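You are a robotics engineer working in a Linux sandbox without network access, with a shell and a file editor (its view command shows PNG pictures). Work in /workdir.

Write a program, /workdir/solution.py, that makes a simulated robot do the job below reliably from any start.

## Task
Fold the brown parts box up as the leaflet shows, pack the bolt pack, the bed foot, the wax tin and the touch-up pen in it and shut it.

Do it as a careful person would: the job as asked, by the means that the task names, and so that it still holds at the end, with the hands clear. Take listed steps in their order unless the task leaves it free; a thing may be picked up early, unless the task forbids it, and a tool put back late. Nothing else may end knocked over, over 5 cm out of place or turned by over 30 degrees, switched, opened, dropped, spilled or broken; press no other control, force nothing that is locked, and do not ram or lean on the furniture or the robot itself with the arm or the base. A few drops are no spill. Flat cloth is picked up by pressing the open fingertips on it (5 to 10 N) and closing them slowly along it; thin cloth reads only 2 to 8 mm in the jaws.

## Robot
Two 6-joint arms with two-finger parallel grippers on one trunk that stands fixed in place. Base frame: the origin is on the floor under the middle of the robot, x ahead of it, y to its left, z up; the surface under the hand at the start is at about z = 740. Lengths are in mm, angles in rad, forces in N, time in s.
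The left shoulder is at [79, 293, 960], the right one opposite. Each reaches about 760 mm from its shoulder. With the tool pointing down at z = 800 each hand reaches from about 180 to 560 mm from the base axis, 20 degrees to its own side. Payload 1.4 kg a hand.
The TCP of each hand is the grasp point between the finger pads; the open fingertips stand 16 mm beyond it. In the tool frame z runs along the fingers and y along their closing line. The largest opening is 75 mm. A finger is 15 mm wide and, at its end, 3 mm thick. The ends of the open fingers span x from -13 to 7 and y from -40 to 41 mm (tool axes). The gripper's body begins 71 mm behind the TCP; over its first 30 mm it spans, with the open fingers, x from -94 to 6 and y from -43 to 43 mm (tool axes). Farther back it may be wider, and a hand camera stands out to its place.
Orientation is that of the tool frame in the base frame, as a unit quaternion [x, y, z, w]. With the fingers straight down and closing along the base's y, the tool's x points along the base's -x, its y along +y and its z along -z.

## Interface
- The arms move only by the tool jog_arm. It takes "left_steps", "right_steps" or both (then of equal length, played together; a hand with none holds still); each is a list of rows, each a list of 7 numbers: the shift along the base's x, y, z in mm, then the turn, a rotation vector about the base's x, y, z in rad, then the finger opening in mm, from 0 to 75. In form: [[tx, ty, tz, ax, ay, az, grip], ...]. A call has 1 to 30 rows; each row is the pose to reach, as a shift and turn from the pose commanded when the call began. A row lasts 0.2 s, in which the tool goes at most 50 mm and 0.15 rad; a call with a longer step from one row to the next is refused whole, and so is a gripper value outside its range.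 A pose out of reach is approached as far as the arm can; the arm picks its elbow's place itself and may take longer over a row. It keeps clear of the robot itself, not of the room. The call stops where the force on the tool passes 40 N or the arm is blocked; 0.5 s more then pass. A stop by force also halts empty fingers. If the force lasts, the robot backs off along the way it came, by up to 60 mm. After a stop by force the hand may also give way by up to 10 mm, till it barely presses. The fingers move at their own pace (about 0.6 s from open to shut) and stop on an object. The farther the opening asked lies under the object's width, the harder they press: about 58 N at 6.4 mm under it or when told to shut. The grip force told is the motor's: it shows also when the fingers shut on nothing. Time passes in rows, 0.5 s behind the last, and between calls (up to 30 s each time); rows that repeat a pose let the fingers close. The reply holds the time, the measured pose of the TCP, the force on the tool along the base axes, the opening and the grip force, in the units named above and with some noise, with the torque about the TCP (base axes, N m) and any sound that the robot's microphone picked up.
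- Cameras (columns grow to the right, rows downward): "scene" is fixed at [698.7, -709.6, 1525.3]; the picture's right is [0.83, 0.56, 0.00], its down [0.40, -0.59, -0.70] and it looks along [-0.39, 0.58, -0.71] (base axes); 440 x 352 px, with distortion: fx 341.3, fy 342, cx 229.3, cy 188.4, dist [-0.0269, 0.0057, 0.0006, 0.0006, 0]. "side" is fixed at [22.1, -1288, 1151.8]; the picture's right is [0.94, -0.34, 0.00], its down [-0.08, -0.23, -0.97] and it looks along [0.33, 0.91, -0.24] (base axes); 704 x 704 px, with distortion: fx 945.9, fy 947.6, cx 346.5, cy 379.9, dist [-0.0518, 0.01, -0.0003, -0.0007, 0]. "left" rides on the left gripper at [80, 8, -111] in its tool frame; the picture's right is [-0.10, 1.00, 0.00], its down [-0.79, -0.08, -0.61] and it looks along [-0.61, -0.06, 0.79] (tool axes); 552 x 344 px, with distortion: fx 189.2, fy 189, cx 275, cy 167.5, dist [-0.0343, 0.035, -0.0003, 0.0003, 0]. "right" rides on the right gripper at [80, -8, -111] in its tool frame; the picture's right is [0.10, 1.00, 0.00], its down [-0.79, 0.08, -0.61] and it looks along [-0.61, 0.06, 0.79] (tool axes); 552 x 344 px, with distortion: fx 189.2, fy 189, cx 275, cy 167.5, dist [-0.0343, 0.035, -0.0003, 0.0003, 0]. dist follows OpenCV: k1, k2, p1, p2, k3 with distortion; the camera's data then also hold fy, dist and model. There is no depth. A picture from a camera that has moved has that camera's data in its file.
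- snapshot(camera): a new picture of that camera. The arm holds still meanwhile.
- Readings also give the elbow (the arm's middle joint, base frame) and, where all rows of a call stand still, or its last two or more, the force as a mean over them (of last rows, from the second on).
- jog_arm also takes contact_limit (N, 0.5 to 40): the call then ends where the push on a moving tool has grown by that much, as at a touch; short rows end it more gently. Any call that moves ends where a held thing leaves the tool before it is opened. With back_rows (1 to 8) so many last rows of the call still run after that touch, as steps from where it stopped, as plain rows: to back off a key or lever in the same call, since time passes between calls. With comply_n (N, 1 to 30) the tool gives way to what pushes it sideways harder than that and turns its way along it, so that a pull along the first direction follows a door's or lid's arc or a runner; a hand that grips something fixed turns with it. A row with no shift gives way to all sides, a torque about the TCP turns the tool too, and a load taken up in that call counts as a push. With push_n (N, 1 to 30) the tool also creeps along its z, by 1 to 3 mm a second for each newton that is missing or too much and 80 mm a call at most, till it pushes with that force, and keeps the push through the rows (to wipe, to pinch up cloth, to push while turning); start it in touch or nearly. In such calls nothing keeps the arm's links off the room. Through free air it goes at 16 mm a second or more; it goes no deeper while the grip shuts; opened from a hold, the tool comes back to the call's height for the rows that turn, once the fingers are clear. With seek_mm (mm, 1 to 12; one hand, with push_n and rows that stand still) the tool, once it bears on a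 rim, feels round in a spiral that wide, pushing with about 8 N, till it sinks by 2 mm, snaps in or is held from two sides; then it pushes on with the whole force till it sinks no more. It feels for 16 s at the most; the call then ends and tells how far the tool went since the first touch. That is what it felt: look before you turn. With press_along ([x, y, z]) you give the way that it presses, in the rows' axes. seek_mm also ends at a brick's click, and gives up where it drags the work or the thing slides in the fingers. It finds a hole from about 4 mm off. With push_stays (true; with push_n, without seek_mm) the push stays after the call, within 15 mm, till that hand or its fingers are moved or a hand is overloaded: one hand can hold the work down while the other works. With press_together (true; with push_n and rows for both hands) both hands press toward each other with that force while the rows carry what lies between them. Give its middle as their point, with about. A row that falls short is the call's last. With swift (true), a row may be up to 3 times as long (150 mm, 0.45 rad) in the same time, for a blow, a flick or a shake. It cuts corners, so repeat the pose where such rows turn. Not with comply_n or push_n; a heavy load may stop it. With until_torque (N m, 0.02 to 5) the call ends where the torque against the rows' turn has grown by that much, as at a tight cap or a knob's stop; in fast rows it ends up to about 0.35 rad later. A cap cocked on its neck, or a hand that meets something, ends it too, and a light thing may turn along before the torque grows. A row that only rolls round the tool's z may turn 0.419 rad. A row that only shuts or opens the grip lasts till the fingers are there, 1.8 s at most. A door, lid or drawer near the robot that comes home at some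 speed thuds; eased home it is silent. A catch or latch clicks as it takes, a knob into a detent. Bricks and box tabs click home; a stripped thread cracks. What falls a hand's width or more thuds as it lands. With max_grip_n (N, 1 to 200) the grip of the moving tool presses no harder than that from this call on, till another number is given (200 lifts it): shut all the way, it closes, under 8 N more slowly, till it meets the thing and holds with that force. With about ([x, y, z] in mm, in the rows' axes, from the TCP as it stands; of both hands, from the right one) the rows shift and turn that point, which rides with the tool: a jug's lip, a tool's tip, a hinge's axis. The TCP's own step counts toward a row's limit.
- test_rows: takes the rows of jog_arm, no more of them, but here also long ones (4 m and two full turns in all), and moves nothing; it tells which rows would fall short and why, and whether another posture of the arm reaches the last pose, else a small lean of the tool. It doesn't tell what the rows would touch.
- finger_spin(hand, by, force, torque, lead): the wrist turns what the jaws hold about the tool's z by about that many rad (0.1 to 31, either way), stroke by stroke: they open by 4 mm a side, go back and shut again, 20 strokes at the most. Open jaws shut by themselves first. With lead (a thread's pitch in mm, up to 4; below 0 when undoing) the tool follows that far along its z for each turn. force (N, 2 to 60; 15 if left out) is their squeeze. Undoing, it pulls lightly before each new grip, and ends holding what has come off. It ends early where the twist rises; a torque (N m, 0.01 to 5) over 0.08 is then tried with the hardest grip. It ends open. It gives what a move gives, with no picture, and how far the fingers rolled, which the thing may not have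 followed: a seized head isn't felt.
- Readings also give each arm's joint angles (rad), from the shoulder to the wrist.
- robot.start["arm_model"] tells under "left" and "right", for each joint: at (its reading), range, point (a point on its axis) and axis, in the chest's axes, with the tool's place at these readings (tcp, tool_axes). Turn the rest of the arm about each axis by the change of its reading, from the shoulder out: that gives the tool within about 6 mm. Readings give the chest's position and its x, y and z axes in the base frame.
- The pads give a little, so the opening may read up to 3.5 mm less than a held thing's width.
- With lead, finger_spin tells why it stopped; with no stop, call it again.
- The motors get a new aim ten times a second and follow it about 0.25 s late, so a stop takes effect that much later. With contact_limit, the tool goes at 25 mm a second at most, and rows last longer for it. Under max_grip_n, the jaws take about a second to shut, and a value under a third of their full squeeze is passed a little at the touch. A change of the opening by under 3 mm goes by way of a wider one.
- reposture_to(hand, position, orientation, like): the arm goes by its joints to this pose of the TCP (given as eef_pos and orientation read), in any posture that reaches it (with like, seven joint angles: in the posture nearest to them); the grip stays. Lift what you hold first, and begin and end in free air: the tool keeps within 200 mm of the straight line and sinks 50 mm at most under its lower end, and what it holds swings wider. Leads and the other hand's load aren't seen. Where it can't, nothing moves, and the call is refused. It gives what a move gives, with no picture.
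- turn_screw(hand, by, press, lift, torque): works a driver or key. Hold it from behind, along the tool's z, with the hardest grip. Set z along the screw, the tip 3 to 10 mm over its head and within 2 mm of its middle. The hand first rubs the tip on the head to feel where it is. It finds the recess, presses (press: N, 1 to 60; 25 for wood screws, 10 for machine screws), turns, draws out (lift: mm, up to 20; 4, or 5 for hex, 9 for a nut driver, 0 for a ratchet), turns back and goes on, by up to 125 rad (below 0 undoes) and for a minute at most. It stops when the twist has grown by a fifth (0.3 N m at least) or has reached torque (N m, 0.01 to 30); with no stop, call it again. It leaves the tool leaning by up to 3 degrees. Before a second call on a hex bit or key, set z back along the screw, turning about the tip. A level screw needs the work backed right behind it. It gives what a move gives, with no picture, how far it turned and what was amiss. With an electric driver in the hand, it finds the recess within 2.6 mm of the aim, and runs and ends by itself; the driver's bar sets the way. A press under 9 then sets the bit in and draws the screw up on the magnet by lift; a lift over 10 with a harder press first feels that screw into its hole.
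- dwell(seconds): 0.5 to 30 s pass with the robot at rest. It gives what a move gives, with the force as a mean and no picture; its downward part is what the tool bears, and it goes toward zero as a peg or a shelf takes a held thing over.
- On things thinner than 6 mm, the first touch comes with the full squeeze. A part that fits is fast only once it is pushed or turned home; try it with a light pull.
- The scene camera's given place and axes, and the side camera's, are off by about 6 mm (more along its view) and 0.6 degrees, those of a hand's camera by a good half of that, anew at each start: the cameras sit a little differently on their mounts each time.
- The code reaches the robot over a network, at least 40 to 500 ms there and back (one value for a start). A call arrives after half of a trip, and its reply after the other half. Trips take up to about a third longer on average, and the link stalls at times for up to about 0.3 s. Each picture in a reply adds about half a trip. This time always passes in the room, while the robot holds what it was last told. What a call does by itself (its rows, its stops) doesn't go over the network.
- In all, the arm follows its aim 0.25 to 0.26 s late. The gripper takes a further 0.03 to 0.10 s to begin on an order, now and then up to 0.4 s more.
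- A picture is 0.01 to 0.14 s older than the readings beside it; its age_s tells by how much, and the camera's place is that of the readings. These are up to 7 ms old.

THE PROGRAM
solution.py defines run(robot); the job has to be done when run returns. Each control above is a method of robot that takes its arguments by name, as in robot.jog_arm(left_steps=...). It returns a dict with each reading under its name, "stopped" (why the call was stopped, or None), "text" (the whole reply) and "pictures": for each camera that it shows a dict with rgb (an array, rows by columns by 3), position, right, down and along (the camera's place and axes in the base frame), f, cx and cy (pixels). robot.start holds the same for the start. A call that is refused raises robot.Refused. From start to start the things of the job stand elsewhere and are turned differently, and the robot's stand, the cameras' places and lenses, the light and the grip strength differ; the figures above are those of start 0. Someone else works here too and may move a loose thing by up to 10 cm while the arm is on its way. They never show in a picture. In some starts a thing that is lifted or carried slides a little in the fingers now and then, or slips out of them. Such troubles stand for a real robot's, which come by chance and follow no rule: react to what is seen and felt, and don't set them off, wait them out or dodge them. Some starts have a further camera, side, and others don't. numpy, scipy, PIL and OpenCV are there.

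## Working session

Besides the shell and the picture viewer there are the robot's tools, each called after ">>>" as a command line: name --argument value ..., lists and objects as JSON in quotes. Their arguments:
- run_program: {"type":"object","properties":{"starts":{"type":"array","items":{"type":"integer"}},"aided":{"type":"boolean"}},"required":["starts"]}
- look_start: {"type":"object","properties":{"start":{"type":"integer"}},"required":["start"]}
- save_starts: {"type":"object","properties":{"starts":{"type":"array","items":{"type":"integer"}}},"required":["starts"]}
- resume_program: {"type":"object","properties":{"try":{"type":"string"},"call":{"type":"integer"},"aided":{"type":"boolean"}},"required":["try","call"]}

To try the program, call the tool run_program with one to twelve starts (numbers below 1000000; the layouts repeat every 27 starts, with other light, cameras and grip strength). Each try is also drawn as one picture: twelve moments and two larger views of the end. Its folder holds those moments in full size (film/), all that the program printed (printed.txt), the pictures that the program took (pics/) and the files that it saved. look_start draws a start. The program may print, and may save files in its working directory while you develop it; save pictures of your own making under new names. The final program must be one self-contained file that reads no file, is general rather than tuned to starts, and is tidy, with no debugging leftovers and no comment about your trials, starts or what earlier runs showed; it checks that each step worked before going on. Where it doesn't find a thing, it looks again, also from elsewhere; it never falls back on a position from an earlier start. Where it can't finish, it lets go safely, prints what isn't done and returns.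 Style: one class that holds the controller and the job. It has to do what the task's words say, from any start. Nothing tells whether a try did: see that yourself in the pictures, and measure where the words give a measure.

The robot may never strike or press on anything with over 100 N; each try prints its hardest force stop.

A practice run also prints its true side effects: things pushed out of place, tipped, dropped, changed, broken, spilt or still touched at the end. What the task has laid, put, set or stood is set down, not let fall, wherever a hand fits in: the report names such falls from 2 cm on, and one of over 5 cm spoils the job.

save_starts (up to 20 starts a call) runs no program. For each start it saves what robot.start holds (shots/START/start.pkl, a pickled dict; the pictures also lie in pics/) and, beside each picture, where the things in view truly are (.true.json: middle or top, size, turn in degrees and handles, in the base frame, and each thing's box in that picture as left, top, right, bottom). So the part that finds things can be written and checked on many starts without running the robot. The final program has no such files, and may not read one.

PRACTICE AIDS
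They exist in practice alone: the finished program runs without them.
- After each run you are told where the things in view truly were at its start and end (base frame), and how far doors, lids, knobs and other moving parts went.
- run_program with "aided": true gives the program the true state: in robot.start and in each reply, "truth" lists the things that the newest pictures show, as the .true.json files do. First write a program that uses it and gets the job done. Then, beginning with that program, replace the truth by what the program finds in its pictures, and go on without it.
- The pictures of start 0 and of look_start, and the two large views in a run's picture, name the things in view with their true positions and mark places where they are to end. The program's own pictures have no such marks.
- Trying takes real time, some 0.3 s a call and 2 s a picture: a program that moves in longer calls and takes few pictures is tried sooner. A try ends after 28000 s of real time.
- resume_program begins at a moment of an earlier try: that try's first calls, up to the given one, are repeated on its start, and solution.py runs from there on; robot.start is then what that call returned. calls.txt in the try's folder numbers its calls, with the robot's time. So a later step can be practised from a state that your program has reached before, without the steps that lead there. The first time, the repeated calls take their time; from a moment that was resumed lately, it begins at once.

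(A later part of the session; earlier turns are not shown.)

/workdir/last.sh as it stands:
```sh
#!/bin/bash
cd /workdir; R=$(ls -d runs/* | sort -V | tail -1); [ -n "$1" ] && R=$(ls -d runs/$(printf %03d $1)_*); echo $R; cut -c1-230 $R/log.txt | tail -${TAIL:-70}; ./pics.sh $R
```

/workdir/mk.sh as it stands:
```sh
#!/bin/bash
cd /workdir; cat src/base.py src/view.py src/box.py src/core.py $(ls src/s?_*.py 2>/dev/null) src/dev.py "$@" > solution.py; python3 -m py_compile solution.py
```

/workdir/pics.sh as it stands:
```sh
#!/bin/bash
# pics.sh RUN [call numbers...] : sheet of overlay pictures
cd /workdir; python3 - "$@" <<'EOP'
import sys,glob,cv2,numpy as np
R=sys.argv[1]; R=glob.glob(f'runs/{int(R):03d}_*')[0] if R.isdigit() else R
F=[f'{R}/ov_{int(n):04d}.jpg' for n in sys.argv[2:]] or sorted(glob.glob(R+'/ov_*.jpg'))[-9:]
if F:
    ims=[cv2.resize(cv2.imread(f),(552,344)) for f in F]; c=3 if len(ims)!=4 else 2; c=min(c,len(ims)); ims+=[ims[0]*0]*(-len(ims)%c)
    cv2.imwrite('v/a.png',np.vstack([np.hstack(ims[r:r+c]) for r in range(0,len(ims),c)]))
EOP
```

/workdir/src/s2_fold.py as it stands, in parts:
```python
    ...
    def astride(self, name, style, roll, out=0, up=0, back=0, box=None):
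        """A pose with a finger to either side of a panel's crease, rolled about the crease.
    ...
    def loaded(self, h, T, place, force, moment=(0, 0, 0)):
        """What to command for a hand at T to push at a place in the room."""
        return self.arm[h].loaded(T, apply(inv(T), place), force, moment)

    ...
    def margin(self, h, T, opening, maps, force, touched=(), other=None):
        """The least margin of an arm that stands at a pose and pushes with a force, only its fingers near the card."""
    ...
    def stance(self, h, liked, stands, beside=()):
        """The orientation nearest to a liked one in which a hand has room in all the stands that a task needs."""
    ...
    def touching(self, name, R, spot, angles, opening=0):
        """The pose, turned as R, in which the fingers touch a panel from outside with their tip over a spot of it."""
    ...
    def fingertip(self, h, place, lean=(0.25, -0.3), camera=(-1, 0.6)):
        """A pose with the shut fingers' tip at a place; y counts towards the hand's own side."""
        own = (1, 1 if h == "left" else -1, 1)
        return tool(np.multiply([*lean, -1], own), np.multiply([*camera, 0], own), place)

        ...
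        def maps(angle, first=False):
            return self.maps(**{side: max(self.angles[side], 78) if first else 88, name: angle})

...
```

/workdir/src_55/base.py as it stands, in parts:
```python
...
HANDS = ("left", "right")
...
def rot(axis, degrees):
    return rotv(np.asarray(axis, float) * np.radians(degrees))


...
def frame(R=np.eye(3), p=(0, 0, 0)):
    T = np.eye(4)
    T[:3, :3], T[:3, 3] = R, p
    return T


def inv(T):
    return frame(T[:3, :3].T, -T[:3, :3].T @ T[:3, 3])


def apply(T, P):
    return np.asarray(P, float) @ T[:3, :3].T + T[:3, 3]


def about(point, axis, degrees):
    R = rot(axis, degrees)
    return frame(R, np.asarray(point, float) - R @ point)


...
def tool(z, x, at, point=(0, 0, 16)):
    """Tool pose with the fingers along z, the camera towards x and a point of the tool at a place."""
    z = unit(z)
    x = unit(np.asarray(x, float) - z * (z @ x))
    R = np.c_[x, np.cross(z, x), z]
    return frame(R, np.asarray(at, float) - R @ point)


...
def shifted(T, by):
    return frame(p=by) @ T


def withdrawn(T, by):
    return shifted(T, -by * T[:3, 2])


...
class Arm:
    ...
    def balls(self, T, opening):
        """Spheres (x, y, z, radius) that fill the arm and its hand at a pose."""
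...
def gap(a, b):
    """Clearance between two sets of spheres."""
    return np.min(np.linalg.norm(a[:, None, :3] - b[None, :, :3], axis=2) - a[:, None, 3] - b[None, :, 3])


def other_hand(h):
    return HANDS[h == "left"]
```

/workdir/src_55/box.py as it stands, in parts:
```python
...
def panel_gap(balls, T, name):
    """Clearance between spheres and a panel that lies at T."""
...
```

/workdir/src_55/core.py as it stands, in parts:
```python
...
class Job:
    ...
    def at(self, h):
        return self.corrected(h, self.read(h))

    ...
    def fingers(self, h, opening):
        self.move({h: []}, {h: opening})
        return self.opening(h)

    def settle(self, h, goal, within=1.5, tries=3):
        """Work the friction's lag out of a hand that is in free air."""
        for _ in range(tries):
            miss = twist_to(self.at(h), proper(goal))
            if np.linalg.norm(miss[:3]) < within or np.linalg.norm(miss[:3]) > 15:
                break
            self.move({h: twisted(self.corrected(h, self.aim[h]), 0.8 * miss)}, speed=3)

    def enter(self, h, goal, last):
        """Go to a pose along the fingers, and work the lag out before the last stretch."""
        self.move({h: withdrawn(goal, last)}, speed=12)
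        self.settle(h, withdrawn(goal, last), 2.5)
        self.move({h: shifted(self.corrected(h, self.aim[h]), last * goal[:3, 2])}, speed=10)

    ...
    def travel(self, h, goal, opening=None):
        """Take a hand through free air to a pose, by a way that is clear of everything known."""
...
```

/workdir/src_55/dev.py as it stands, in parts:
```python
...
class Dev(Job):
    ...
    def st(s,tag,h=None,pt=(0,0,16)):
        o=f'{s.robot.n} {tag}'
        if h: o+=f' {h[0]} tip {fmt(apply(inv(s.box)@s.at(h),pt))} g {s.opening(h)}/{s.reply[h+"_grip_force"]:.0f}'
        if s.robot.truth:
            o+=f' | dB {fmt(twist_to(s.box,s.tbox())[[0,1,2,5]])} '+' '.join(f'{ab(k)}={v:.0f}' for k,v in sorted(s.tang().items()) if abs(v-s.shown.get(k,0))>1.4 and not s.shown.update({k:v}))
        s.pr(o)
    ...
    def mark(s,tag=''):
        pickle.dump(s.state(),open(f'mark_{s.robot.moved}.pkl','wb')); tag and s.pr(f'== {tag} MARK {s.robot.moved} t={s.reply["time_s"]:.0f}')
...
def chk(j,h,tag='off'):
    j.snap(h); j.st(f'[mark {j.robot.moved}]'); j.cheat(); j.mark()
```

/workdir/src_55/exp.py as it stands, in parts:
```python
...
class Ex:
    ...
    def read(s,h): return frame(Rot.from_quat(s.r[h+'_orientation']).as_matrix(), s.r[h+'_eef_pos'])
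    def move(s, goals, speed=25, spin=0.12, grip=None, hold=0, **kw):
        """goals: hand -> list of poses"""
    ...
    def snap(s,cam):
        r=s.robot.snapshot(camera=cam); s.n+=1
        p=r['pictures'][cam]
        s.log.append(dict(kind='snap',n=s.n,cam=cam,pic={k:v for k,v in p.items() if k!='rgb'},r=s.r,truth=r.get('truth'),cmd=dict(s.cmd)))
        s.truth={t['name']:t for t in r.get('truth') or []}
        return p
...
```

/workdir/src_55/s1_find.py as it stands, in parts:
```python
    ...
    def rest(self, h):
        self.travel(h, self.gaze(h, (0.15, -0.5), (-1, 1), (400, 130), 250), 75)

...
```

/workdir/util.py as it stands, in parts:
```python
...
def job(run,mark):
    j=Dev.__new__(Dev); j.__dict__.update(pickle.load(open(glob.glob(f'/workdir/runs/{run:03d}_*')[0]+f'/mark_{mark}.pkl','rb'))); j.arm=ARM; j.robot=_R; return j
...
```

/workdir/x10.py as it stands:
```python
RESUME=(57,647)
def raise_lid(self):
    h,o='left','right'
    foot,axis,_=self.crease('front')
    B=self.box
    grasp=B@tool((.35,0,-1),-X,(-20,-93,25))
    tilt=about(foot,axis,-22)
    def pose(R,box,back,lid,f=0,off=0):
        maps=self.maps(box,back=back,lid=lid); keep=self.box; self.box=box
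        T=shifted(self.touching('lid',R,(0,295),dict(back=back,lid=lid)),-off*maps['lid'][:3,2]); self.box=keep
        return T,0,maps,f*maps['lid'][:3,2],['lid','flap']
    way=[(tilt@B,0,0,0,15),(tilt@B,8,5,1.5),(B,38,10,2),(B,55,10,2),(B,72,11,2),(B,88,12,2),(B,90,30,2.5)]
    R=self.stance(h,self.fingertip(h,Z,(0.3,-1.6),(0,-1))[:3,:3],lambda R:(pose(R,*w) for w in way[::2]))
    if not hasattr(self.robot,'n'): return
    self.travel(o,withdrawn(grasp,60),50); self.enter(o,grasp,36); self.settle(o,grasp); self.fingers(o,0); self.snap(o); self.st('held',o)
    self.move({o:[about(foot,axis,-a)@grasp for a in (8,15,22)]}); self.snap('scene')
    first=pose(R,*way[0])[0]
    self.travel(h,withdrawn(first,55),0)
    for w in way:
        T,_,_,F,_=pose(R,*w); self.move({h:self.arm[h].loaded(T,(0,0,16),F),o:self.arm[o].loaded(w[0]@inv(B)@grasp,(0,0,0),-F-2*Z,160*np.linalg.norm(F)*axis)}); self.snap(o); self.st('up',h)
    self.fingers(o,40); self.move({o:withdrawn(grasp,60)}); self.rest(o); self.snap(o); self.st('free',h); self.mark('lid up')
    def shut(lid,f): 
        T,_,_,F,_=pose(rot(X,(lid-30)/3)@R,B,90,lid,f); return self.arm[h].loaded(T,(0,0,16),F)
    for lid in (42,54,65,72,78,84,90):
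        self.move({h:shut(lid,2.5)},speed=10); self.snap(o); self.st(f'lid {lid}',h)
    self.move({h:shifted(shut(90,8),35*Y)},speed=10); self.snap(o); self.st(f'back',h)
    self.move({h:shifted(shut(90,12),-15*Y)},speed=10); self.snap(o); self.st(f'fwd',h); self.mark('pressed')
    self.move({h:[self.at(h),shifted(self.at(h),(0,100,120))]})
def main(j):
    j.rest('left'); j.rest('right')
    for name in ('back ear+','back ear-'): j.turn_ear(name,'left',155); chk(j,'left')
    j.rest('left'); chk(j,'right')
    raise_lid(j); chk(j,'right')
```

>>> resume_program --try "057_start0" --call 647 --aided true

```text
start 0: the program ran to its end; ended at 1313 s after 80 calls; force stops 0; side effects: none; picture: runs/059_start0/film.png
truly, at the start (base frame, mm): brown parts box middle [466.0, -21.0, 741.0], turned 3.0 degrees; bolt pack middle [540.0, -431.0, 751.0], turned -109.0 degrees; brown parts box inside top [466.0, -19.0, 743.0], turned 3.0 degrees; bed foot middle [419.0, -475.0, 751.0], turned 164.0 degrees; wax tin middle [484.0, 426.0, 750.0], turned 46.0 degrees; touch-up pen middle [347.0, 391.0, 749.0], turned 100.0 degrees; brown parts box left front ear middle [354.0, -148.0, 741.0], turned to -0.0 degrees (shut 90.0, open 0.0); brown parts box left lid wing middle [348.0, 217.0, 741.0], turned to 0.0 degrees (shut 90.0, open 0.0); brown parts box left back ear middle [344.0, 96.0, 741.0], turned to 0.0 degrees (shut 90.0, open 0.0); brown parts box lid middle [456.0, 219.0, 741.0], turned to 0.0 degrees (shut 90.0, open 0.0); brown parts box wall top middle [473.0, -172.0, 741.0], turned to -0.0 degrees (shut 90.0, open 0.0); brown parts box inner wall middle [474.0, -200.0, 741.0], turned to 0.0 degrees (shut 90.0, open 0.0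); brown parts box front wall middle [471.0, -143.0, 741.0], turned to -0.0 degrees (shut 90.0, open 0.0); brown parts box back wall middle [461.0, 102.0, 741.0], turned to -0.0 degrees (shut 90.0, open 0.0); brown parts box left side middle [349.0, -26.0, 741.0], turned to 0.0 degrees (shut 90.0, open 0.0); brown parts box lid flap middle [451.0, 331.0, 741.0], turned to 0.0 degrees (shut 90.0, open 0.0)
truly, at the end (base frame, mm): brown parts box middle [412.0, -44.0, 742.0], turned 6.0 degrees; bolt pack middle [540.0, -431.0, 751.0], turned -109.0 degrees; brown parts box inside top [412.0, -43.0, 743.0], turned 6.0 degrees; bed foot middle [419.0, -475.0, 751.0], turned 164.0 degrees; wax tin middle [484.0, 426.0, 750.0], turned 46.0 degrees; touch-up pen middle [348.0, 395.0, 749.0], turned 93.0 degrees; brown parts box left back ear middle [339.0, 41.0, 768.0], turned to 91.1 degrees (shut 90.0, open 0.0); brown parts box right back ear middle [466.0, 65.0, 768.0], turned to 70.2 degrees (shut 90.0, open 0.0); brown parts box back wall middle [399.0, 77.0, 742.0], turned to -0.0 degrees (shut 90.0, open 0.0); brown parts box lid middle [387.0, 185.0, 781.0], turned to 25.2 degrees (shut 90.0, open 0.0); brown parts box left lid wing middle [300.0, 170.0, 800.0], turned to 84.9 degrees (shut 90.0, open 0.0); brown parts box right lid wing middle [475.0, 189.0, 800.0], turned to 88.8 degrees (shut 90.0, open 0.0); brown parts box left side middle [320.0, -54.0, 767.0], turned to 88.9 degrees (shut 90.0, open 0.0); brown parts box right side middle [503.0, -35.0, 767.0], turned to 88.9 degrees (shut 90.0, open 0.0); brown parts box lid flap middle [380.0, 257.0, 838.0], turned to 91.8 degrees (shut 90.0, open 0.0); brown parts box wall top middle [422.0, -137.0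, 793.0], turned to 80.0 degrees (shut 90.0, open 0.0)
truly, parts that move: brown parts box left front ear turns from 90 (shut) to 0 (open) degrees: -0 at the start, -0 to 90 on the way, 89.6 at the end; brown parts box left lid wing turns from 90 (shut) to 0 (open) degrees: 0 at the start, 0 to 85 on the way, 84.9 at the end; brown parts box left back ear turns from 90 (shut) to 0 (open) degrees: 0 at the start, 0 to 154.3 on the way, 91.1 at the end; brown parts box lid turns from 90 (shut) to 0 (open) degrees: 0 at the start, -5.1 to 80.6 on the way, 25.2 at the end; brown parts box wall top turns from 90 (shut) to 0 (open) degrees: -0 at the start, -0 to 81.8 on the way, 80 at the end; brown parts box inner wall turns from 90 (shut) to 0 (open) degrees: 0 at the start, 0 to 99.5 on the way, 99.1 at the end; brown parts box front wall turns from 90 (shut) to 0 (open) degrees: -0 at the start, -0 to 90.5 on the way, 89.5 at the end; brown parts box back wall turns from 90 (shut) to 0 (open) degrees: -0 at the start, -0.1 to 0.2 on the way, -0 at the end
```

```bash
cd /workdir; ./last.sh
```

```text
runs/059_start0
ear back ear+ (1, -20, 80.5, 155.0)
655 pinched l tip 68,97,30 g 2.4/58 | dB 0,0,0,0 be+=80 be-=82 front=90 fe+=90 inner=98 s+=89 s-=89 top=81 w+=89
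658 turned l tip 83,68,30 g 2.4/58 | dB 16,-16,1,9 be+=145
662 [mark 661] | dB 22,-23,-1,11 be+=81 w-=85
ear back ear- (-1, -20, 82.2, 155.0)
671 pinched l tip -66,97,26 g 1.8/58 | dB -1,1,1,-1 fe-=90
674 turned l tip -81,64,27 g 1.8/58 | dB -3,1,1,-1 be-=154
678 [mark 677] | dB -3,-2,1,-1 be-=91
680 [mark 679] | dB 0,0,0,0 flap=91
stance left 14 z 0.2,-0.8,-0.5 cam -0.6,-0.5,0.7
686 held r tip -19,-93,25 g 8.5/58 | dB 0,0,0,0 
691 up l tip 12,296,115 g 0.1/44 | dB 9,-20,33,-2 flap=107 lid=-5
693 up l tip 13,259,188 g 0.1/44 | dB 10,-24,31,-2 inner=99 lid=11
695 up l tip 7,238,151 g 0.1/44 | dB 6,-15,0,-1 flap=95 lid=48
697 up l tip 5,189,182 g 0.1/44 | dB 4,-10,0,-1 flap=92 lid=63
699 up l tip 2,132,197 g 0.1/44 | dB 2,-5,0,-1 lid=80
701 up l tip 0,75,197 g 0.1/45 | dB 2,-3,0,0 
703 up l tip -3,24,173 g 0.1/45 | dB 1,-3,0,0 
707 free l tip -3,23,173 g 0.1/45 | dB 1,-3,0,0 top=80
== lid up MARK 706 t=1297
709 lid 42 l tip -2,-2,156 g 0.1/45 | dB 1,-3,0,0 
711 lid 54 l tip -4,-21,132 g 0.1/44 | dB 1,-3,0,0 lid=27
713 lid 65 l tip -1,-33,106 g 0.1/44 | dB 1,-3,0,0 
715 lid 72 l tip -2,-38,89 g 0.1/44 | dB 1,-3,0,0 
717 lid 78 l tip -5,-42,73 g 0.1/45 | dB 1,-3,0,0 
719 lid 84 l tip -5,-43,57 g 0.1/45 | dB 1,-3,0,0 
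721 lid 90 l tip -2,-44,43 g 0.1/44 | dB 1,-3,0,0 
723 back l tip -14,10,9 g 0.1/45 | dB 1,-3,0,0 be+=64
725 fwd l tip -18,-26,8 g 0.1/45 | dB 3,-33,-1,0 be+=70 lid=25
== pressed MARK 724 t=1310
727 [mark 726] | dB 3,-33,0,0 
```

```bash
cd /workdir
cat > t10.py <<'E'
from util import *
j=job(57,647); j.angles.update({'wing+':90,'wing-':90})
for by in (0,-100):
  j.box=frame(p=(395,by,740)); B=j.box
  for h in HANDS:
    o=other_hand(h); P=[]
    for name in ('front','side+','side-'):
      for cam,lean,al in product((1,-1),(-40,-20,0,20,40),(-55,0,55)):
        G=j.astride(name,(o,cam,lean,al),0,0,25)
        if j.margin(o,G,9,j.maps(),-4*Z,[name,'top','inner','front ear+','front ear-'])>3: P.append(((name,cam,lean,al),j.arm[o].balls(G,9)))
    r=[]
    for name,cam,lean in product(('wing+','wing-'),(1,-1),(15,30,45,55)):
        s=1 if name=='wing+' else -1
        G=j.astride(name,(h,cam,s*lean,s*20),0,0,18)
        assert G[1,2]<0 and apply(inv(B)@G,(0,0,16))[1]<230
        bs=[]
        for e in range(0,121,10):
            m=j.maps(back=min(max(e-12,0),90),lid=e-min(max(e-12,0),90)); T=m['lid']@inv(B)@G
            if j.margin(h,T,3,m,3*m['lid'][:3,2],[name])<0: break
            bs.append((j.arm[h].balls(T,3),m))
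        for k,pb in P:
            n=len(list(takewhile(lambda b:gap(b[0],pb)>35 and panel_gap(pb,b[1]['lid'],'lid').min()>10,bs)))
            r.append((10*n-10,name,cam,lean,k))
    r.sort(reverse=True); seen=set()
    for x in r:
        if (x[1],x[2],x[4][0]) not in seen and x[0]>=r[0][0]-15: seen.add((x[1],x[2],x[4][0])); print(by,h,x,sum(y[0]>=100 for y in r))
E
python3 t10.py
```

```text
0 left (70, 'wing-', 1, 55, ('side+', 1, -20, 55)) 0
0 left (60, 'wing-', 1, 55, ('front', 1, 20, 55)) 0
0 left (60, 'wing+', -1, 55, ('side-', -1, 40, 0)) 0
0 left (60, 'wing+', -1, 55, ('front', 1, 20, 55)) 0
0 right (-10, 'wing-', 1, 55, ('side-', 1, 20, 55)) 0
0 right (-10, 'wing-', 1, 55, ('side+', -1, 40, 0)) 0
0 right (-10, 'wing-', 1, 55, ('front', 1, 0, 55)) 0
0 right (-10, 'wing-', -1, 55, ('side-', 1, 20, 55)) 0
0 right (-10, 'wing-', -1, 55, ('side+', -1, 40, 0)) 0
0 right (-10, 'wing-', -1, 55, ('front', 1, 0, 55)) 0
0 right (-10, 'wing+', 1, 55, ('side-', 1, 20, 55)) 0
0 right (-10, 'wing+', 1, 55, ('side+', -1, 40, 0)) 0
0 right (-10, 'wing+', 1, 55, ('front', 1, 0, 55)) 0
0 right (-10, 'wing+', -1, 55, ('side-', 1, 20, 55)) 0
0 right (-10, 'wing+', -1, 55, ('side+', -1, 40, 0)) 0
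0 right (-10, 'wing+', -1, 55, ('front', 1, 0, 55)) 0
-100 left (60, 'wing-', 1, 55, ('side+', 1, -20, 55)) 0
-100 left (60, 'wing-', 1, 55, ('front', 1, 20, 55)) 0
-100 left (50, 'wing-', 1, 55, ('side-', -1, 40, 0)) 0
-100 left (50, 'wing+', -1, 55, ('side-', -1, 40, 0)) 0
-100 left (50, 'wing+', -1, 55, ('side+', 1, -20, 55)) 0
-100 left (50, 'wing+', -1, 55, ('front', 1, 20, 55)) 0
-100 right (-10, 'wing-', 1, 55, ('side-', 1, 0, 55)) 0
-100 right (-10, 'wing-', 1, 55, ('side+', -1, 40, 0)) 0
-100 right (-10, 'wing-', -1, 55, ('side-', 1, 0, 55)) 0
-100 right (-10, 'wing-', -1, 55, ('side+', -1, 40, 0)) 0
-100 right (-10, 'wing+', 1, 55, ('side-', 1, 0, 55)) 0
-100 right (-10, 'wing+', 1, 55, ('side+', -1, 40, 0)) 0
-100 right (-10, 'wing+', -1, 55, ('side-', 1, 0, 55)) 0
-100 right (-10, 'wing+', -1, 55, ('side+', -1, 40, 0)) 0
```

```bash
cd /workdir; python3 - <<'E'
s=open('x10.py').read()
s=s.replace("RESUME=(57,647)","RESUME=(59,679)").replace("axis,-22)","axis,-50)").replace("(8,15,22)","(10,20,30,40,50)")
s=s.replace("def pose(R,box,back,lid,f=0,off=0):","def pose(R,box,back,lid,f=0,off=0,y=200):").replace("(0,295)","(0,y)")
a=s.index("    way=[");b=s.index("    R=self.stance")
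s=s[:a]+"    way=[(tilt@B,0,0,0,22),(tilt@B,10,5,2)]+[(about(foot,axis,-t)@B,62-t,8,3.5) for t in (38,25,12,0)]+[(B,75,8,4),(B,90,12,4),(B,90,30,6)]\n"+s[b:]
s=s.replace("['lid','flap']","[]").replace("f*maps['lid'][:3,2],[]","f*maps['lid'][:3,2],[]").replace("return T,0,maps,","return T,0,{k:shifted(m,5*maps['lid'][:3,2]) for k,m in maps.items()},")
s=s.replace("160*np.linalg.norm(F)*axis","100*np.linalg.norm(F)*axis").replace("    self.fingers(o,40);","    self.robot.dwell(seconds=20); self.move({h:[pose(R,B,b,10)[0] for b in (80,65,50,40)]}); self.move({h:withdrawn(self.at(h),60)}); self.fingers(o,40);")
a=s.index("    def shut(");b=s.index("def main")
s=s[:a]+"def main(j):\n    raise_lid(j); j.rest('left'); j.snap('scene'); chk(j,'left')\n"
open('x10.py','w').write(s)
E
cat > t10.py <<'E'
from util import *
exec(open('x10.py').read())
j=job(59,679); raise_lid(j)
E
python3 t10.py; ./mk.sh x10.py
```

```text
stance left 13 z 0.2,-0.9,-0.3 cam -0.6,-0.4,0.7
```

>>> resume_program --try "059_start0" --call 679 --aided true

```text
start 0: the program ran to its end; ended at 1334 s after 40 calls; force stops 0; side effects: none; picture: runs/060_start0/film.png
truly, at the start (base frame, mm): brown parts box middle [466.0, -21.0, 741.0], turned 3.0 degrees; bolt pack middle [540.0, -431.0, 751.0], turned -109.0 degrees; brown parts box inside top [466.0, -19.0, 743.0], turned 3.0 degrees; bed foot middle [419.0, -475.0, 751.0], turned 164.0 degrees; wax tin middle [484.0, 426.0, 750.0], turned 46.0 degrees; touch-up pen middle [347.0, 391.0, 749.0], turned 100.0 degrees; brown parts box left front ear middle [354.0, -148.0, 741.0], turned to -0.0 degrees (shut 90.0, open 0.0); brown parts box left lid wing middle [348.0, 217.0, 741.0], turned to 0.0 degrees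 (shut 90.0, open 0.0); brown parts box left back ear middle [344.0, 96.0, 741.0], turned to 0.0 degrees (shut 90.0, open 0.0); brown parts box lid middle [456.0, 219.0, 741.0], turned to 0.0 degrees (shut 90.0, open 0.0); brown parts box wall top middle [473.0, -172.0, 741.0], turned to -0.0 degrees (shut 90.0, open 0.0); brown parts box inner wall middle [474.0, -200.0, 741.0], turned to 0.0 degrees (shut 90.0, open 0.0); brown parts box front wall middle [471.0, -143.0, 741.0], turned to -0.0 degrees (shut 90.0, open 0.0); brown parts box back wall middle [461.0, 102.0, 741.0], turned to -0.0 degrees (shut 90.0, open 0.0); brown parts box left side middle [349.0, -26.0, 741.0], turned to 0.0 degrees (shut 90.0, open 0.0); brown parts box lid flap middle [451.0, 331.0, 741.0], turned to 0.0 degrees (shut 90.0, open 0.0)
truly, at the end (base frame, mm): brown parts box middle [410.0, 4.0, 747.0], turned 7.0 degrees; bolt pack middle [540.0, -431.0, 751.0], turned -109.0 degrees; brown parts box inside top [410.0, 6.0, 749.0], turned 7.0 degrees; bed foot middle [419.0, -475.0, 751.0], turned 164.0 degrees; wax tin middle [484.0, 426.0, 750.0], turned 46.0 degrees; touch-up pen middle [348.0, 395.0, 749.0], turned 93.0 degrees; brown parts box left lid wing middle [292.0, 234.0, 765.0], turned to 84.9 degrees (shut 90.0, open 0.0); brown parts box lid middle [380.0, 241.0, 745.0], turned to 3.5 degrees (shut 90.0, open 0.0); brown parts box lid flap middle [368.0, 335.0, 762.0], turned to 82.4 degrees (shut 90.0, open 0.0); brown parts box right lid wing middle [466.0, 256.0, 765.0], turned to 88.8 degrees (shut 90.0, open 0.0); brown parts box wall top middle [422.0, -91.0, 793.0], turned to 79.7 degrees (shut 90.0, open 0.0); brown parts box back wall middle [395.0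, 125.0, 751.0], turned to -9.0 degrees (shut 90.0, open 0.0); brown parts box left back ear middle [336.0, 87.0, 779.0], turned to 91.1 degrees (shut 90.0, open 0.0); brown parts box right back ear middle [462.0, 108.0, 779.0], turned to 80.6 degrees (shut 90.0, open 0.0); brown parts box front wall middle [423.0, -93.0, 767.0], turned to 89.5 degrees (shut 90.0, open 0.0); brown parts box inner wall middle [422.0, -86.0, 769.0], turned to 99.3 degrees (shut 90.0, open 0.0)
truly, parts that move: brown parts box left front ear turns from 90 (shut) to 0 (open) degrees: -0 at the start, -0 to 89.7 on the way, 89.6 at the end; brown parts box left lid wing turns from 90 (shut) to 0 (open) degrees: 0 at the start, 0 to 85 on the way, 84.9 at the end; brown parts box left back ear turns from 90 (shut) to 0 (open) degrees: 0 at the start, 0 to 154.3 on the way, 91.1 at the end; brown parts box lid turns from 90 (shut) to 0 (open) degrees: 0 at the start, -12.5 to 4.8 on the way, 3.5 at the end; brown parts box wall top turns from 90 (shut) to 0 (open) degrees: -0 at the start, -0 to 81.4 on the way, 79.7 at the end; brown parts box inner wall turns from 90 (shut) to 0 (open) degrees: 0 at the start, 0 to 100 on the way, 99.3 at the end; brown parts box front wall turns from 90 (shut) to 0 (open) degrees: -0 at the start, -0 to 90 on the way, 89.5 at the end; brown parts box back wall turns from 90 (shut) to 0 (open) degrees: -0 at the start, -47.3 to 0.2 on the way, -9 at the end
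```

```bash
cd /workdir; ./last.sh
```

```text
runs/060_start0
stance left 13 z 0.2,-0.9,-0.3 cam -0.6,-0.4,0.7
688 held r tip -22,-94,24 g 8.3/58 | dB 0,-1,0,0 be+=81 be-=91 flap=91 front=90 fe-=90 inner=99 s+=89 s-=89 top=81 w-=85
693 up l tip 7,122,208 g 0.0/44 | dB 10,-36,73,-1 back=-47 flap=140 lid=-10 w+=89
695 up l tip 1,76,240 g 0.0/44 | dB 10,-36,73,-1 back=-35 lid=-5
697 up l tip 1,95,220 g 0.0/45 | dB 6,-20,60,0 back=-29 lid=-4
699 up l tip 0,118,180 g 0.0/44 | dB 5,-8,41,0 
701 up l tip -2,132,138 g 0.0/44 | dB 3,-1,21,0 back=-22 lid=-1
703 up l tip -4,136,100 g 0.0/44 | dB 1,3,3,0 back=-6 lid=5
705 up l tip -3,115,103 g 0.0/44 | dB -2,9,3,1 
707 up l tip 0,84,103 g 0.0/44 | dB -1,10,3,1 
709 up l tip -2,67,89 g 0.0/44 | dB 1,14,6,1 back=-8
716 free l tip -3,224,87 g 0.0/45 | dB 1,16,5,1 back=-9 flap=82 top=80
== lid up MARK 715 t=1329
719 [mark 717] | dB 1,15,5,1 
```

```bash
cd /workdir; python3 - <<'E'
s=open('x10.py').read()
s=s.replace("    self.travel(o,withdrawn(grasp,60),50)","    self.travel(h,self.fingertip(h,(300,450,930),(.3,-.4),(-1,0)),0)\n    self.travel(o,withdrawn(grasp,60),50)")
s=s.replace("    self.travel(h,withdrawn(first,55),0)","    self.box=tilt@B; self.travel(h,withdrawn(first,25),0); self.box=B")
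open('x10.py','w').write(s)
E
./mk.sh x10.py
```

```text
(no output)
```

>>> resume_program --try "059_start0" --call 679 --aided true

```text
start 0: the program ran to its end; ended at 1338 s after 41 calls; force stops 0; side effects: none; picture: runs/061_start0/film.png
truly, at the start (base frame, mm): brown parts box middle [466.0, -21.0, 741.0], turned 3.0 degrees; bolt pack middle [540.0, -431.0, 751.0], turned -109.0 degrees; brown parts box inside top [466.0, -19.0, 743.0], turned 3.0 degrees; bed foot middle [419.0, -475.0, 751.0], turned 164.0 degrees; wax tin middle [484.0, 426.0, 750.0], turned 46.0 degrees; touch-up pen middle [347.0, 391.0, 749.0], turned 100.0 degrees; brown parts box left front ear middle [354.0, -148.0, 741.0], turned to -0.0 degrees (shut 90.0, open 0.0); brown parts box left lid wing middle [348.0, 217.0, 741.0], turned to 0.0 degrees (shut 90.0, open 0.0); brown parts box left back ear middle [344.0, 96.0, 741.0], turned to 0.0 degrees (shut 90.0, open 0.0); brown parts box lid middle [456.0, 219.0, 741.0], turned to 0.0 degrees (shut 90.0, open 0.0); brown parts box wall top middle [473.0, -172.0, 741.0], turned to -0.0 degrees (shut 90.0, open 0.0); brown parts box inner wall middle [474.0, -200.0, 741.0], turned to 0.0 degrees (shut 90.0, open 0.0); brown parts box front wall middle [471.0, -143.0, 741.0], turned to -0.0 degrees (shut 90.0, open 0.0); brown parts box back wall middle [461.0, 102.0, 741.0], turned to -0.0 degrees (shut 90.0, open 0.0); brown parts box left side middle [349.0, -26.0, 741.0], turned to 0.0 degrees (shut 90.0, open 0.0); brown parts box lid flap middle [451.0, 331.0, 741.0], turned to 0.0 degrees (shut 90.0, open 0.0)
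truly, at the end (base frame, mm): brown parts box middle [402.0, -4.0, 741.0], turned 11.0 degrees; bolt pack middle [540.0, -431.0, 751.0], turned -109.0 degrees; brown parts box inside top [402.0, -2.0, 743.0], turned 11.0 degrees; bed foot middle [419.0, -475.0, 751.0], turned 164.0 degrees; wax tin middle [484.0, 426.0, 750.0], turned 46.0 degrees; touch-up pen middle [348.0, 395.0, 749.0], turned 93.0 degrees; brown parts box lid flap middle [362.0, 209.0, 940.0], turned to 91.3 degrees (shut 90.0, open 0.0); brown parts box lid middle [367.0, 178.0, 852.0], turned to 15.2 degrees (shut 90.0, open 0.0); brown parts box right lid wing middle [456.0, 179.0, 866.0], turned to 88.8 degrees (shut 90.0, open 0.0); brown parts box left lid wing middle [283.0, 147.0, 866.0], turned to 84.8 degrees (shut 90.0, open 0.0); brown parts box wall top middle [419.0, -96.0, 793.0], turned to 80.1 degrees (shut 90.0, open 0.0); brown parts box back wall middle [380.0, 110.0, 759.0], turned to 41.7 degrees (shut 90.0, open 0.0); brown parts box front wall middle [420.0, -99.0, 767.0], turned to 89.5 degrees (shut 90.0, open 0.0); brown parts box right back ear middle [447.0, 101.0, 768.0], turned to 86.8 degrees (shut 90.0, open 0.0); brown parts box left back ear middle [322.0, 75.0, 768.0], turned to 91.1 degrees (shut 90.0, open 0.0); brown parts box left side middle [311.0, -21.0, 767.0], turned to 88.9 degrees (shut 90.0, open 0.0)
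truly, parts that move: brown parts box left front ear turns from 90 (shut) to 0 (open) degrees: -0 at the start, -0 to 90 on the way, 89.6 at the end; brown parts box left lid wing turns from 90 (shut) to 0 (open) degrees: 0 at the start, 0 to 84.9 on the way, 84.8 at the end; brown parts box left back ear turns from 90 (shut) to 0 (open) degrees: 0 at the start, 0 to 91.1 on the way, 91.1 at the end; brown parts box lid turns from 90 (shut) to 0 (open) degrees: 0 at the start, -1.5 to 33.5 on the way, 15.2 at the end; brown parts box wall top turns from 90 (shut) to 0 (open) degrees: -0 at the start, -0 to 82.3 on the way, 80.1 at the end; brown parts box inner wall turns from 90 (shut) to 0 (open) degrees: 0 at the start, 0 to 99.4 on the way, 98.9 at the end; brown parts box front wall turns from 90 (shut) to 0 (open) degrees: -0 at the start, -0 to 90.5 on the way, 89.5 at the end; brown parts box back wall turns from 90 (shut) to 0 (open) degrees: -0 at the start, -2.9 to 90.5 on the way, 41.7 at the end
```

```bash
cd /workdir; ./last.sh
```

```text
runs/061_start0
stance left 13 z 0.2,-0.9,-0.3 cam -0.6,-0.4,0.7
688 held r tip -19,-93,25 g 8.8/58 | dB 0,0,0,0 be+=81 be-=91 flap=91 front=90 fe-=90 inner=99 s+=89 s-=89 top=82
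694 up l tip 3,119,208 g 0.1/41 | dB 6,-35,73,0 back=-3 lid=-2 w+=89 w-=85
696 up l tip 1,79,236 g 0.1/41 | dB 6,-37,74,0 back=8 lid=4
698 up l tip 0,97,216 g 0.1/41 | dB 5,-23,62,0 back=21 lid=8
700 up l tip 0,122,179 g 0.1/42 | dB 4,-11,45,0 back=26 lid=18
702 up l tip -1,133,140 g 0.1/41 | dB 4,-4,24,0 back=44 lid=16
704 up l tip -3,137,99 g 0.1/41 | dB 2,0,3,0 back=59
706 up l tip -2,116,104 g 0.1/42 | dB 2,1,1,-1 back=72 be+=88
708 up l tip -1,83,104 g 0.1/42 | dB 2,1,1,-1 back=90 be+=90 lid=14
710 up l tip -1,68,97 g 0.1/42 | dB 2,1,0,-1 lid=32
717 free l tip -2,226,84 g 0.1/42 | dB 0,8,0,1 back=40 be+=87 lid=15 top=80
== lid up MARK 716 t=1332
720 [mark 718] | dB -7,7,-1,5 back=42
```

```bash
cd /workdir; cp x10.py x11_raise.py
cat > x10.py <<'E'
RESUME=(61,718)
def shut(self):
    h,o='left','right'; B=self.box
    grasp=B@tool((0,.7,-1),Y,(92,-66,25))
    def pose(R,back,lid,f=0,off=0,y=250):
        maps=self.maps(back=back,lid=lid); R=rot(B[:3,0],(back+lid-60)/2.6)@R
        T=shifted(self.touching('lid',R,(-20,y),dict(back=back,lid=lid)),-off*maps['lid'][:3,2])
        return T,0,{k:shifted(m,5*maps['lid'][:3,2]) for k,m in maps.items()},f*maps['lid'][:3,2],[]
    way=[(42,15,0,12),(60,20,2),(75,22,3),(86,28,3),(88,40,3),(88,50,3),(88,60,3)]
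    R=self.stance(h,self.fingertip(h,Z,(0.3,-1.9),(-1,-.5))[:3,:3],lambda R:(pose(R,*w) for w in way[::2]+[(90,90,10)]))
    if not hasattr(self.robot,'n'): print(self.margin(o,grasp,3,self.maps(),-Z,['side+']),[gap(self.arm[o].balls(grasp,3),self.arm[h].balls(pose(R,*w)[0],0)) for w in way]); return
    def go(*w,by=0):
        T,_,_,F,_=pose(R,*w); self.move({h:shifted(self.arm[h].loaded(T,(0,0,16),F),by*Y)},speed=12); self.snap('scene'); self.st(f'go {w}',h)
    self.travel(o,withdrawn(grasp,60),40); self.enter(o,grasp,40); self.settle(o,grasp); self.fingers(o,0)
    self.move({o:self.arm[o].loaded(grasp,(0,0,0),-10*Z+2*Y)})
    self.travel(h,withdrawn(pose(R,*way[0])[0],25),0)
    for w in way: go(*w)
    self.fingers(o,20); self.move({o:withdrawn(grasp,80)}); self.snap(o); self.st('free',h); self.mark('lid half')
    for w in [(86,75,3),(84,86,3),(84,92,4),(85,95,8)]: go(*w)
    go(90,90,12); self.robot.dwell(seconds=20); self.mark('pressed')
    self.move({h:[self.at(h),shifted(self.at(h),(0,0,20))]}); self.snap(o); self.st('lifted',h)
    self.move({h:[shifted(self.at(h),(0,30,80)),shifted(self.at(h),(0,170,140))]})
def main(j):
    shut(j); j.snap('scene'); chk(j,'right')
E
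cat > t10.py <<'E'
from util import *
exec(open('x10.py').read())
j=job(61,718); shut(j)
E
python3 t10.py; ./mk.sh x10.py
```

```text
stance left 15 z 0.1,-0.9,-0.5 cam -1.0,-0.2,0.1
-12.067243647097701 [278.76670568889654, 217.1560998404228, 178.35385206868685, 142.4548543664858, 110.17419444375227, 89.85151963805086, 71.93194308836513]
```

```bash
cd /workdir; sed -i 's/tool((0,.7,-1),Y,(92,-66,25))/tool((0,.55,-1),Y,(92,-48,30))/' x10.py; python3 t10.py; ./mk.sh x10.py
```

```text
stance left 15 z 0.1,-0.9,-0.5 cam -1.0,-0.2,0.1
-15.279540719966036 [248.25585752022516, 187.23390359000985, 149.68919845658306, 107.30020635003896, 75.23600333672174, 55.081884422369654, 37.60587554336787]
```

>>> resume_program --try "061_start0" --call 718 --aided true

```text
start 0: the program ran to its end; ended at 1406 s after 42 calls; force stops 0; side effects: none; picture: runs/062_start0/film.png
truly, at the start (base frame, mm): brown parts box middle [466.0, -21.0, 741.0], turned 3.0 degrees; bolt pack middle [540.0, -431.0, 751.0], turned -109.0 degrees; brown parts box inside top [466.0, -19.0, 743.0], turned 3.0 degrees; bed foot middle [419.0, -475.0, 751.0], turned 164.0 degrees; wax tin middle [484.0, 426.0, 750.0], turned 46.0 degrees; touch-up pen middle [347.0, 391.0, 749.0], turned 100.0 degrees; brown parts box left front ear middle [354.0, -148.0, 741.0], turned to -0.0 degrees (shut 90.0, open 0.0); brown parts box left lid wing middle [348.0, 217.0, 741.0], turned to 0.0 degrees (shut 90.0, open 0.0); brown parts box left back ear middle [344.0, 96.0, 741.0], turned to 0.0 degrees (shut 90.0, open 0.0); brown parts box lid middle [456.0, 219.0, 741.0], turned to 0.0 degrees (shut 90.0, open 0.0); brown parts box wall top middle [473.0, -172.0, 741.0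], turned to -0.0 degrees (shut 90.0, open 0.0); brown parts box inner wall middle [474.0, -200.0, 741.0], turned to 0.0 degrees (shut 90.0, open 0.0); brown parts box front wall middle [471.0, -143.0, 741.0], turned to -0.0 degrees (shut 90.0, open 0.0); brown parts box back wall middle [461.0, 102.0, 741.0], turned to -0.0 degrees (shut 90.0, open 0.0); brown parts box left side middle [349.0, -26.0, 741.0], turned to 0.0 degrees (shut 90.0, open 0.0); brown parts box lid flap middle [451.0, 331.0, 741.0], turned to 0.0 degrees (shut 90.0, open 0.0)
truly, at the end (base frame, mm): brown parts box middle [443.0, -133.0, 741.0], turned 15.0 degrees; bolt pack middle [540.0, -431.0, 751.0], turned -109.0 degrees; brown parts box inside top [443.0, -131.0, 743.0], turned 15.0 degrees; bed foot middle [419.0, -475.0, 751.0], turned 164.0 degrees; wax tin middle [484.0, 426.0, 750.0], turned 46.0 degrees; touch-up pen middle [348.0, 395.0, 749.0], turned 93.0 degrees; brown parts box right side middle [533.0, -109.0, 767.0], turned to 88.7 degrees (shut 90.0, open 0.0); brown parts box right back ear middle [481.0, -25.0, 768.0], turned to 86.9 degrees (shut 90.0, open 0.0); brown parts box lid flap middle [393.0, 59.0, 949.0], turned to 89.6 degrees (shut 90.0, open 0.0); brown parts box right lid wing middle [491.0, 45.0, 870.0], turned to 78.3 degrees (shut 90.0, open 0.0); brown parts box back wall middle [414.0, -21.0, 759.0], turned to 43.2 degrees (shut 90.0, open 0.0); brown parts box wall top middle [467.0, -223.0, 793.0], turned to 80.8 degrees (shut 90.0, open 0.0); brown parts box inner wall middle [466.0, -219.0, 768.0], turned to 98.3 degrees (shut 90.0, open 0.0); brown parts box lid middle [399.0, 37.0, 858.0], turned to 19.8 degrees (shut 90.0, open 0.0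); brown parts box front wall middle [468.0, -226.0, 767.0], turned to 89.5 degrees (shut 90.0, open 0.0); brown parts box left back ear middle [359.0, -60.0, 768.0], turned to 91.9 degrees (shut 90.0, open 0.0)
truly, parts that move: brown parts box left front ear turns from 90 (shut) to 0 (open) degrees: -0 at the start, -0 to 90 on the way, 89.6 at the end; brown parts box left lid wing turns from 90 (shut) to 0 (open) degrees: 0 at the start, 0 to 84.9 on the way, 84.7 at the end; brown parts box left back ear turns from 90 (shut) to 0 (open) degrees: 0 at the start, 0 to 97.5 on the way, 91.9 at the end; brown parts box lid turns from 90 (shut) to 0 (open) degrees: 0 at the start, -1.5 to 40.6 on the way, 19.8 at the end; brown parts box wall top turns from 90 (shut) to 0 (open) degrees: -0 at the start, -0 to 82.3 on the way, 80.8 at the end; brown parts box inner wall turns from 90 (shut) to 0 (open) degrees: 0 at the start, 0 to 99.4 on the way, 98.3 at the end; brown parts box front wall turns from 90 (shut) to 0 (open) degrees: -0 at the start, -0 to 90.5 on the way, 89.5 at the end; brown parts box back wall turns from 90 (shut) to 0 (open) degrees: -0 at the start, -2.9 to 90.8 on the way, 43.2 at the end
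```

```bash
cd /workdir; ./last.sh
```

```text
runs/062_start0
stance left 15 z 0.1,-0.9,-0.5 cam -1.0,-0.2,0.1
729 go (42, 15, 0, 12) l tip -19,203,110 g 0.1/45 | dB 6,10,1,-1 back=40 be-=91 flap=91 front=90 inner=99 lid=14 s+=92 top=80 w+=89 w-=85
731 go (60, 20, 2) l tip -21,139,145 g 0.1/44 | dB 6,10,1,-1 back=65 lid=18
733 go (75, 22, 3) l tip -21,96,151 g 0.1/44 | dB 6,10,1,-1 back=79 lid=21
735 go (86, 28, 3) l tip -20,56,145 g 0.1/44 | dB 6,10,1,-1 back=90 lid=27
737 go (88, 40, 3) l tip -21,36,133 g 0.1/45 | dB 6,10,1,0 lid=40
739 go (88, 50, 3) l tip -22,34,132 g 0.1/45 | dB 5,8,0,0 
741 go (88, 60, 3) l tip -24,30,132 g 0.1/45 | dB 4,6,0,1 be-=95 w+=87
744 free l tip -20,4,121 g 0.1/44 | dB 8,-34,0,2 w+=85
== lid half MARK 743 t=1373
746 go (86, 75, 3) l tip -14,-7,106 g 0.1/45 | dB 17,-54,0,3 be+=93 be-=94
748 go (84, 86, 3) l tip -15,-8,105 g 0.1/45 | dB 17,-55,0,3 
750 go (84, 92, 4) l tip -13,-9,97 g 0.1/45 | dB 19,-63,0,4 w+=83
752 go (85, 95, 8) l tip -14,-9,96 g 0.1/44 | dB 19,-63,0,4 flap=90
754 go (90, 90, 12) l tip -14,-9,94 g 0.1/44 | dB 19,-63,0,4 w+=82
== pressed MARK 753 t=1379
757 lifted l tip -12,-8,106 g 0.1/45 | dB 41,-127,0,4 back=65 be+=88 be-=92 lid=25 s+=89 w+=78
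760 [mark 758] | dB 41,-129,0,4 back=43 lid=20
```

```bash
cd /workdir
sed -i 's/tool((0,.55,-1),Y,(92,-48,30))/tool((-.1,.6,-1),Y,(93,-52,30))/' x10.py; ./mk.sh x10.py
```

```text
(no output)
```

>>> resume_program --try "061_start0" --call 718 --aided true

```text
start 0: the program ran to its end; ended at 1404 s after 41 calls; force stops 0; side effects: none; picture: runs/063_start0/film.png
truly, at the start (base frame, mm): brown parts box middle [466.0, -21.0, 741.0], turned 3.0 degrees; bolt pack middle [540.0, -431.0, 751.0], turned -109.0 degrees; brown parts box inside top [466.0, -19.0, 743.0], turned 3.0 degrees; bed foot middle [419.0, -475.0, 751.0], turned 164.0 degrees; wax tin middle [484.0, 426.0, 750.0], turned 46.0 degrees; touch-up pen middle [347.0, 391.0, 749.0], turned 100.0 degrees; brown parts box left front ear middle [354.0, -148.0, 741.0], turned to -0.0 degrees (shut 90.0, open 0.0); brown parts box left lid wing middle [348.0, 217.0, 741.0], turned to 0.0 degrees (shut 90.0, open 0.0); brown parts box left back ear middle [344.0, 96.0, 741.0], turned to 0.0 degrees (shut 90.0, open 0.0); brown parts box lid middle [456.0, 219.0, 741.0], turned to 0.0 degrees (shut 90.0, open 0.0); brown parts box wall top middle [473.0, -172.0, 741.0], turned to -0.0 degrees (shut 90.0, open 0.0); brown parts box inner wall middle [474.0, -200.0, 741.0], turned to 0.0 degrees (shut 90.0, open 0.0); brown parts box front wall middle [471.0, -143.0, 741.0], turned to -0.0 degrees (shut 90.0, open 0.0); brown parts box back wall middle [461.0, 102.0, 741.0], turned to -0.0 degrees (shut 90.0, open 0.0); brown parts box left side middle [349.0, -26.0, 741.0], turned to 0.0 degrees (shut 90.0, open 0.0); brown parts box lid flap middle [451.0, 331.0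, 741.0], turned to 0.0 degrees (shut 90.0, open 0.0)
truly, at the end (base frame, mm): brown parts box middle [430.0, -127.0, 741.0], turned 10.0 degrees; bolt pack middle [540.0, -431.0, 751.0], turned -109.0 degrees; brown parts box inside top [429.0, -126.0, 743.0], turned 10.0 degrees; bed foot middle [419.0, -475.0, 751.0], turned 164.0 degrees; wax tin middle [484.0, 426.0, 750.0], turned 46.0 degrees; touch-up pen middle [348.0, 395.0, 749.0], turned 93.0 degrees; brown parts box right side middle [520.0, -111.0, 767.0], turned to 88.7 degrees (shut 90.0, open 0.0); brown parts box right back ear middle [475.0, -23.0, 768.0], turned to 86.9 degrees (shut 90.0, open 0.0); brown parts box lid flap middle [394.0, 69.0, 948.0], turned to 91.5 degrees (shut 90.0, open 0.0); brown parts box right lid wing middle [491.0, 47.0, 870.0], turned to 78.1 degrees (shut 90.0, open 0.0); brown parts box back wall middle [409.0, -14.0, 759.0], turned to 43.2 degrees (shut 90.0, open 0.0); brown parts box lid middle [398.0, 46.0, 858.0], turned to 19.3 degrees (shut 90.0, open 0.0); brown parts box wall top middle [447.0, -219.0, 793.0], turned to 80.9 degrees (shut 90.0, open 0.0); brown parts box inner wall middle [446.0, -216.0, 768.0], turned to 98.2 degrees (shut 90.0, open 0.0); brown parts box front wall middle [447.0, -223.0, 767.0], turned to 89.5 degrees (shut 90.0, open 0.0); brown parts box left back ear middle [351.0, -48.0, 768.0], turned to 91.7 degrees (shut 90.0, open 0.0)
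truly, parts that move: brown parts box left front ear turns from 90 (shut) to 0 (open) degrees: -0 at the start, -0 to -0 on the way, -0 at the end; brown parts box left lid wing turns from 90 (shut) to 0 (open) degrees: 0 at the start, 0 to 84.8 on the way, 84.7 at the end; brown parts box left back ear turns from 90 (shut) to 0 (open) degrees: 0 at the start, 0 to 106.6 on the way, 91.7 at the end; brown parts box lid turns from 90 (shut) to 0 (open) degrees: 0 at the start, 0 to 40.7 on the way, 19.3 at the end; brown parts box wall top turns from 90 (shut) to 0 (open) degrees: -0 at the start, -0 to 81 on the way, 80.9 at the end; brown parts box inner wall turns from 90 (shut) to 0 (open) degrees: 0 at the start, 0 to 98.2 on the way, 98.2 at the end; brown parts box front wall turns from 90 (shut) to 0 (open) degrees: -0 at the start, -0 to 90.5 on the way, 89.5 at the end; brown parts box back wall turns from 90 (shut) to 0 (open) degrees: -0 at the start, -0 to 91.1 on the way, 43.2 at the end
```

```bash
cd /workdir; ./last.sh
```

```text
runs/063_start0
stance left 15 z 0.1,-0.9,-0.5 cam -1.0,-0.2,0.1
728 go (42, 15, 0, 12) l tip -17,204,109 g 0.0/45 | dB -1,13,1,3 back=40 be+=88 be-=91 flap=91 front=90 lid=14 s+=92 top=81 w+=89 w-=85
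730 go (60, 20, 2) l tip -20,141,145 g 0.0/45 | dB -1,13,1,3 back=66 lid=18
732 go (75, 22, 3) l tip -19,95,153 g 0.0/44 | dB -1,14,1,3 back=81 lid=22
734 go (86, 28, 3) l tip -17,57,146 g 0.0/44 | dB -1,14,1,3 back=90 be+=90 lid=28
736 go (88, 40, 3) l tip -17,39,135 g 0.0/45 | dB -1,14,0,3 lid=40 s-=89
738 go (88, 50, 3) l tip -19,36,134 g 0.0/44 | dB -2,13,0,4 
740 go (88, 60, 3) l tip -20,33,133 g 0.0/44 | dB -3,11,0,5 be-=97 w+=87
743 free l tip -20,2,125 g 0.0/44 | dB 3,-30,0,7 be+=99 be-=99 inner=98 s+=89 w+=79
== lid half MARK 742 t=1372
745 go (86, 75, 3) l tip -13,-8,109 g 0.0/44 | dB 13,-52,0,7 be+=95 be-=96
747 go (84, 86, 3) l tip -18,-4,77 g 0.0/44 | dB 20,-77,0,10 be+=90 be-=92
749 go (84, 92, 4) l tip -18,0,71 g 0.0/44 | dB 20,-77,0,10 
751 go (85, 95, 8) l tip -20,6,62 g 0.0/45 | dB 20,-77,0,10 
753 go (90, 90, 12) l tip -33,29,12 g 0.0/45 | dB 24,-98,0,7 back=79 lid=29
== pressed MARK 752 t=1378
756 lifted l tip -33,27,26 g 0.0/45 | dB 26,-119,0,1 back=72 be+=88 lid=27
759 [mark 757] | dB 28,-123,0,0 back=43 lid=19
```

```bash
cd /workdir; python3 - <<'E'
s=open('x10.py').read()
s=s.replace("tool((-.1,.6,-1),Y,(93,-52,30))","tool((.6,0,-1),-X,(-45,-93,28))").replace("-10*Z+2*Y","-3*Z+2*Y").replace("(88,50,3),(88,60,3)]","(89,45,3),(89,50,3)]")
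s=s.replace("self.fingers(o,20); self.move({o:withdrawn(grasp,80)})","self.fingers(o,24); self.move({o:[withdrawn(grasp,45),shifted(withdrawn(grasp,55),-100*Y)]})")
s=s.replace("f*maps['lid'][:3,2],[]","f*(maps['lid'][:3,2] if lid<48 else -Z),[]").replace("[(86,75,3),","[(88,62,3),(86,75,3),")
s=s.replace("self.snap('scene'); self.st(f'go","self.snap('right'); self.st(f'go")
open('x10.py','w').write(s)
E
./mk.sh x10.py
```

```text
(no output)
```

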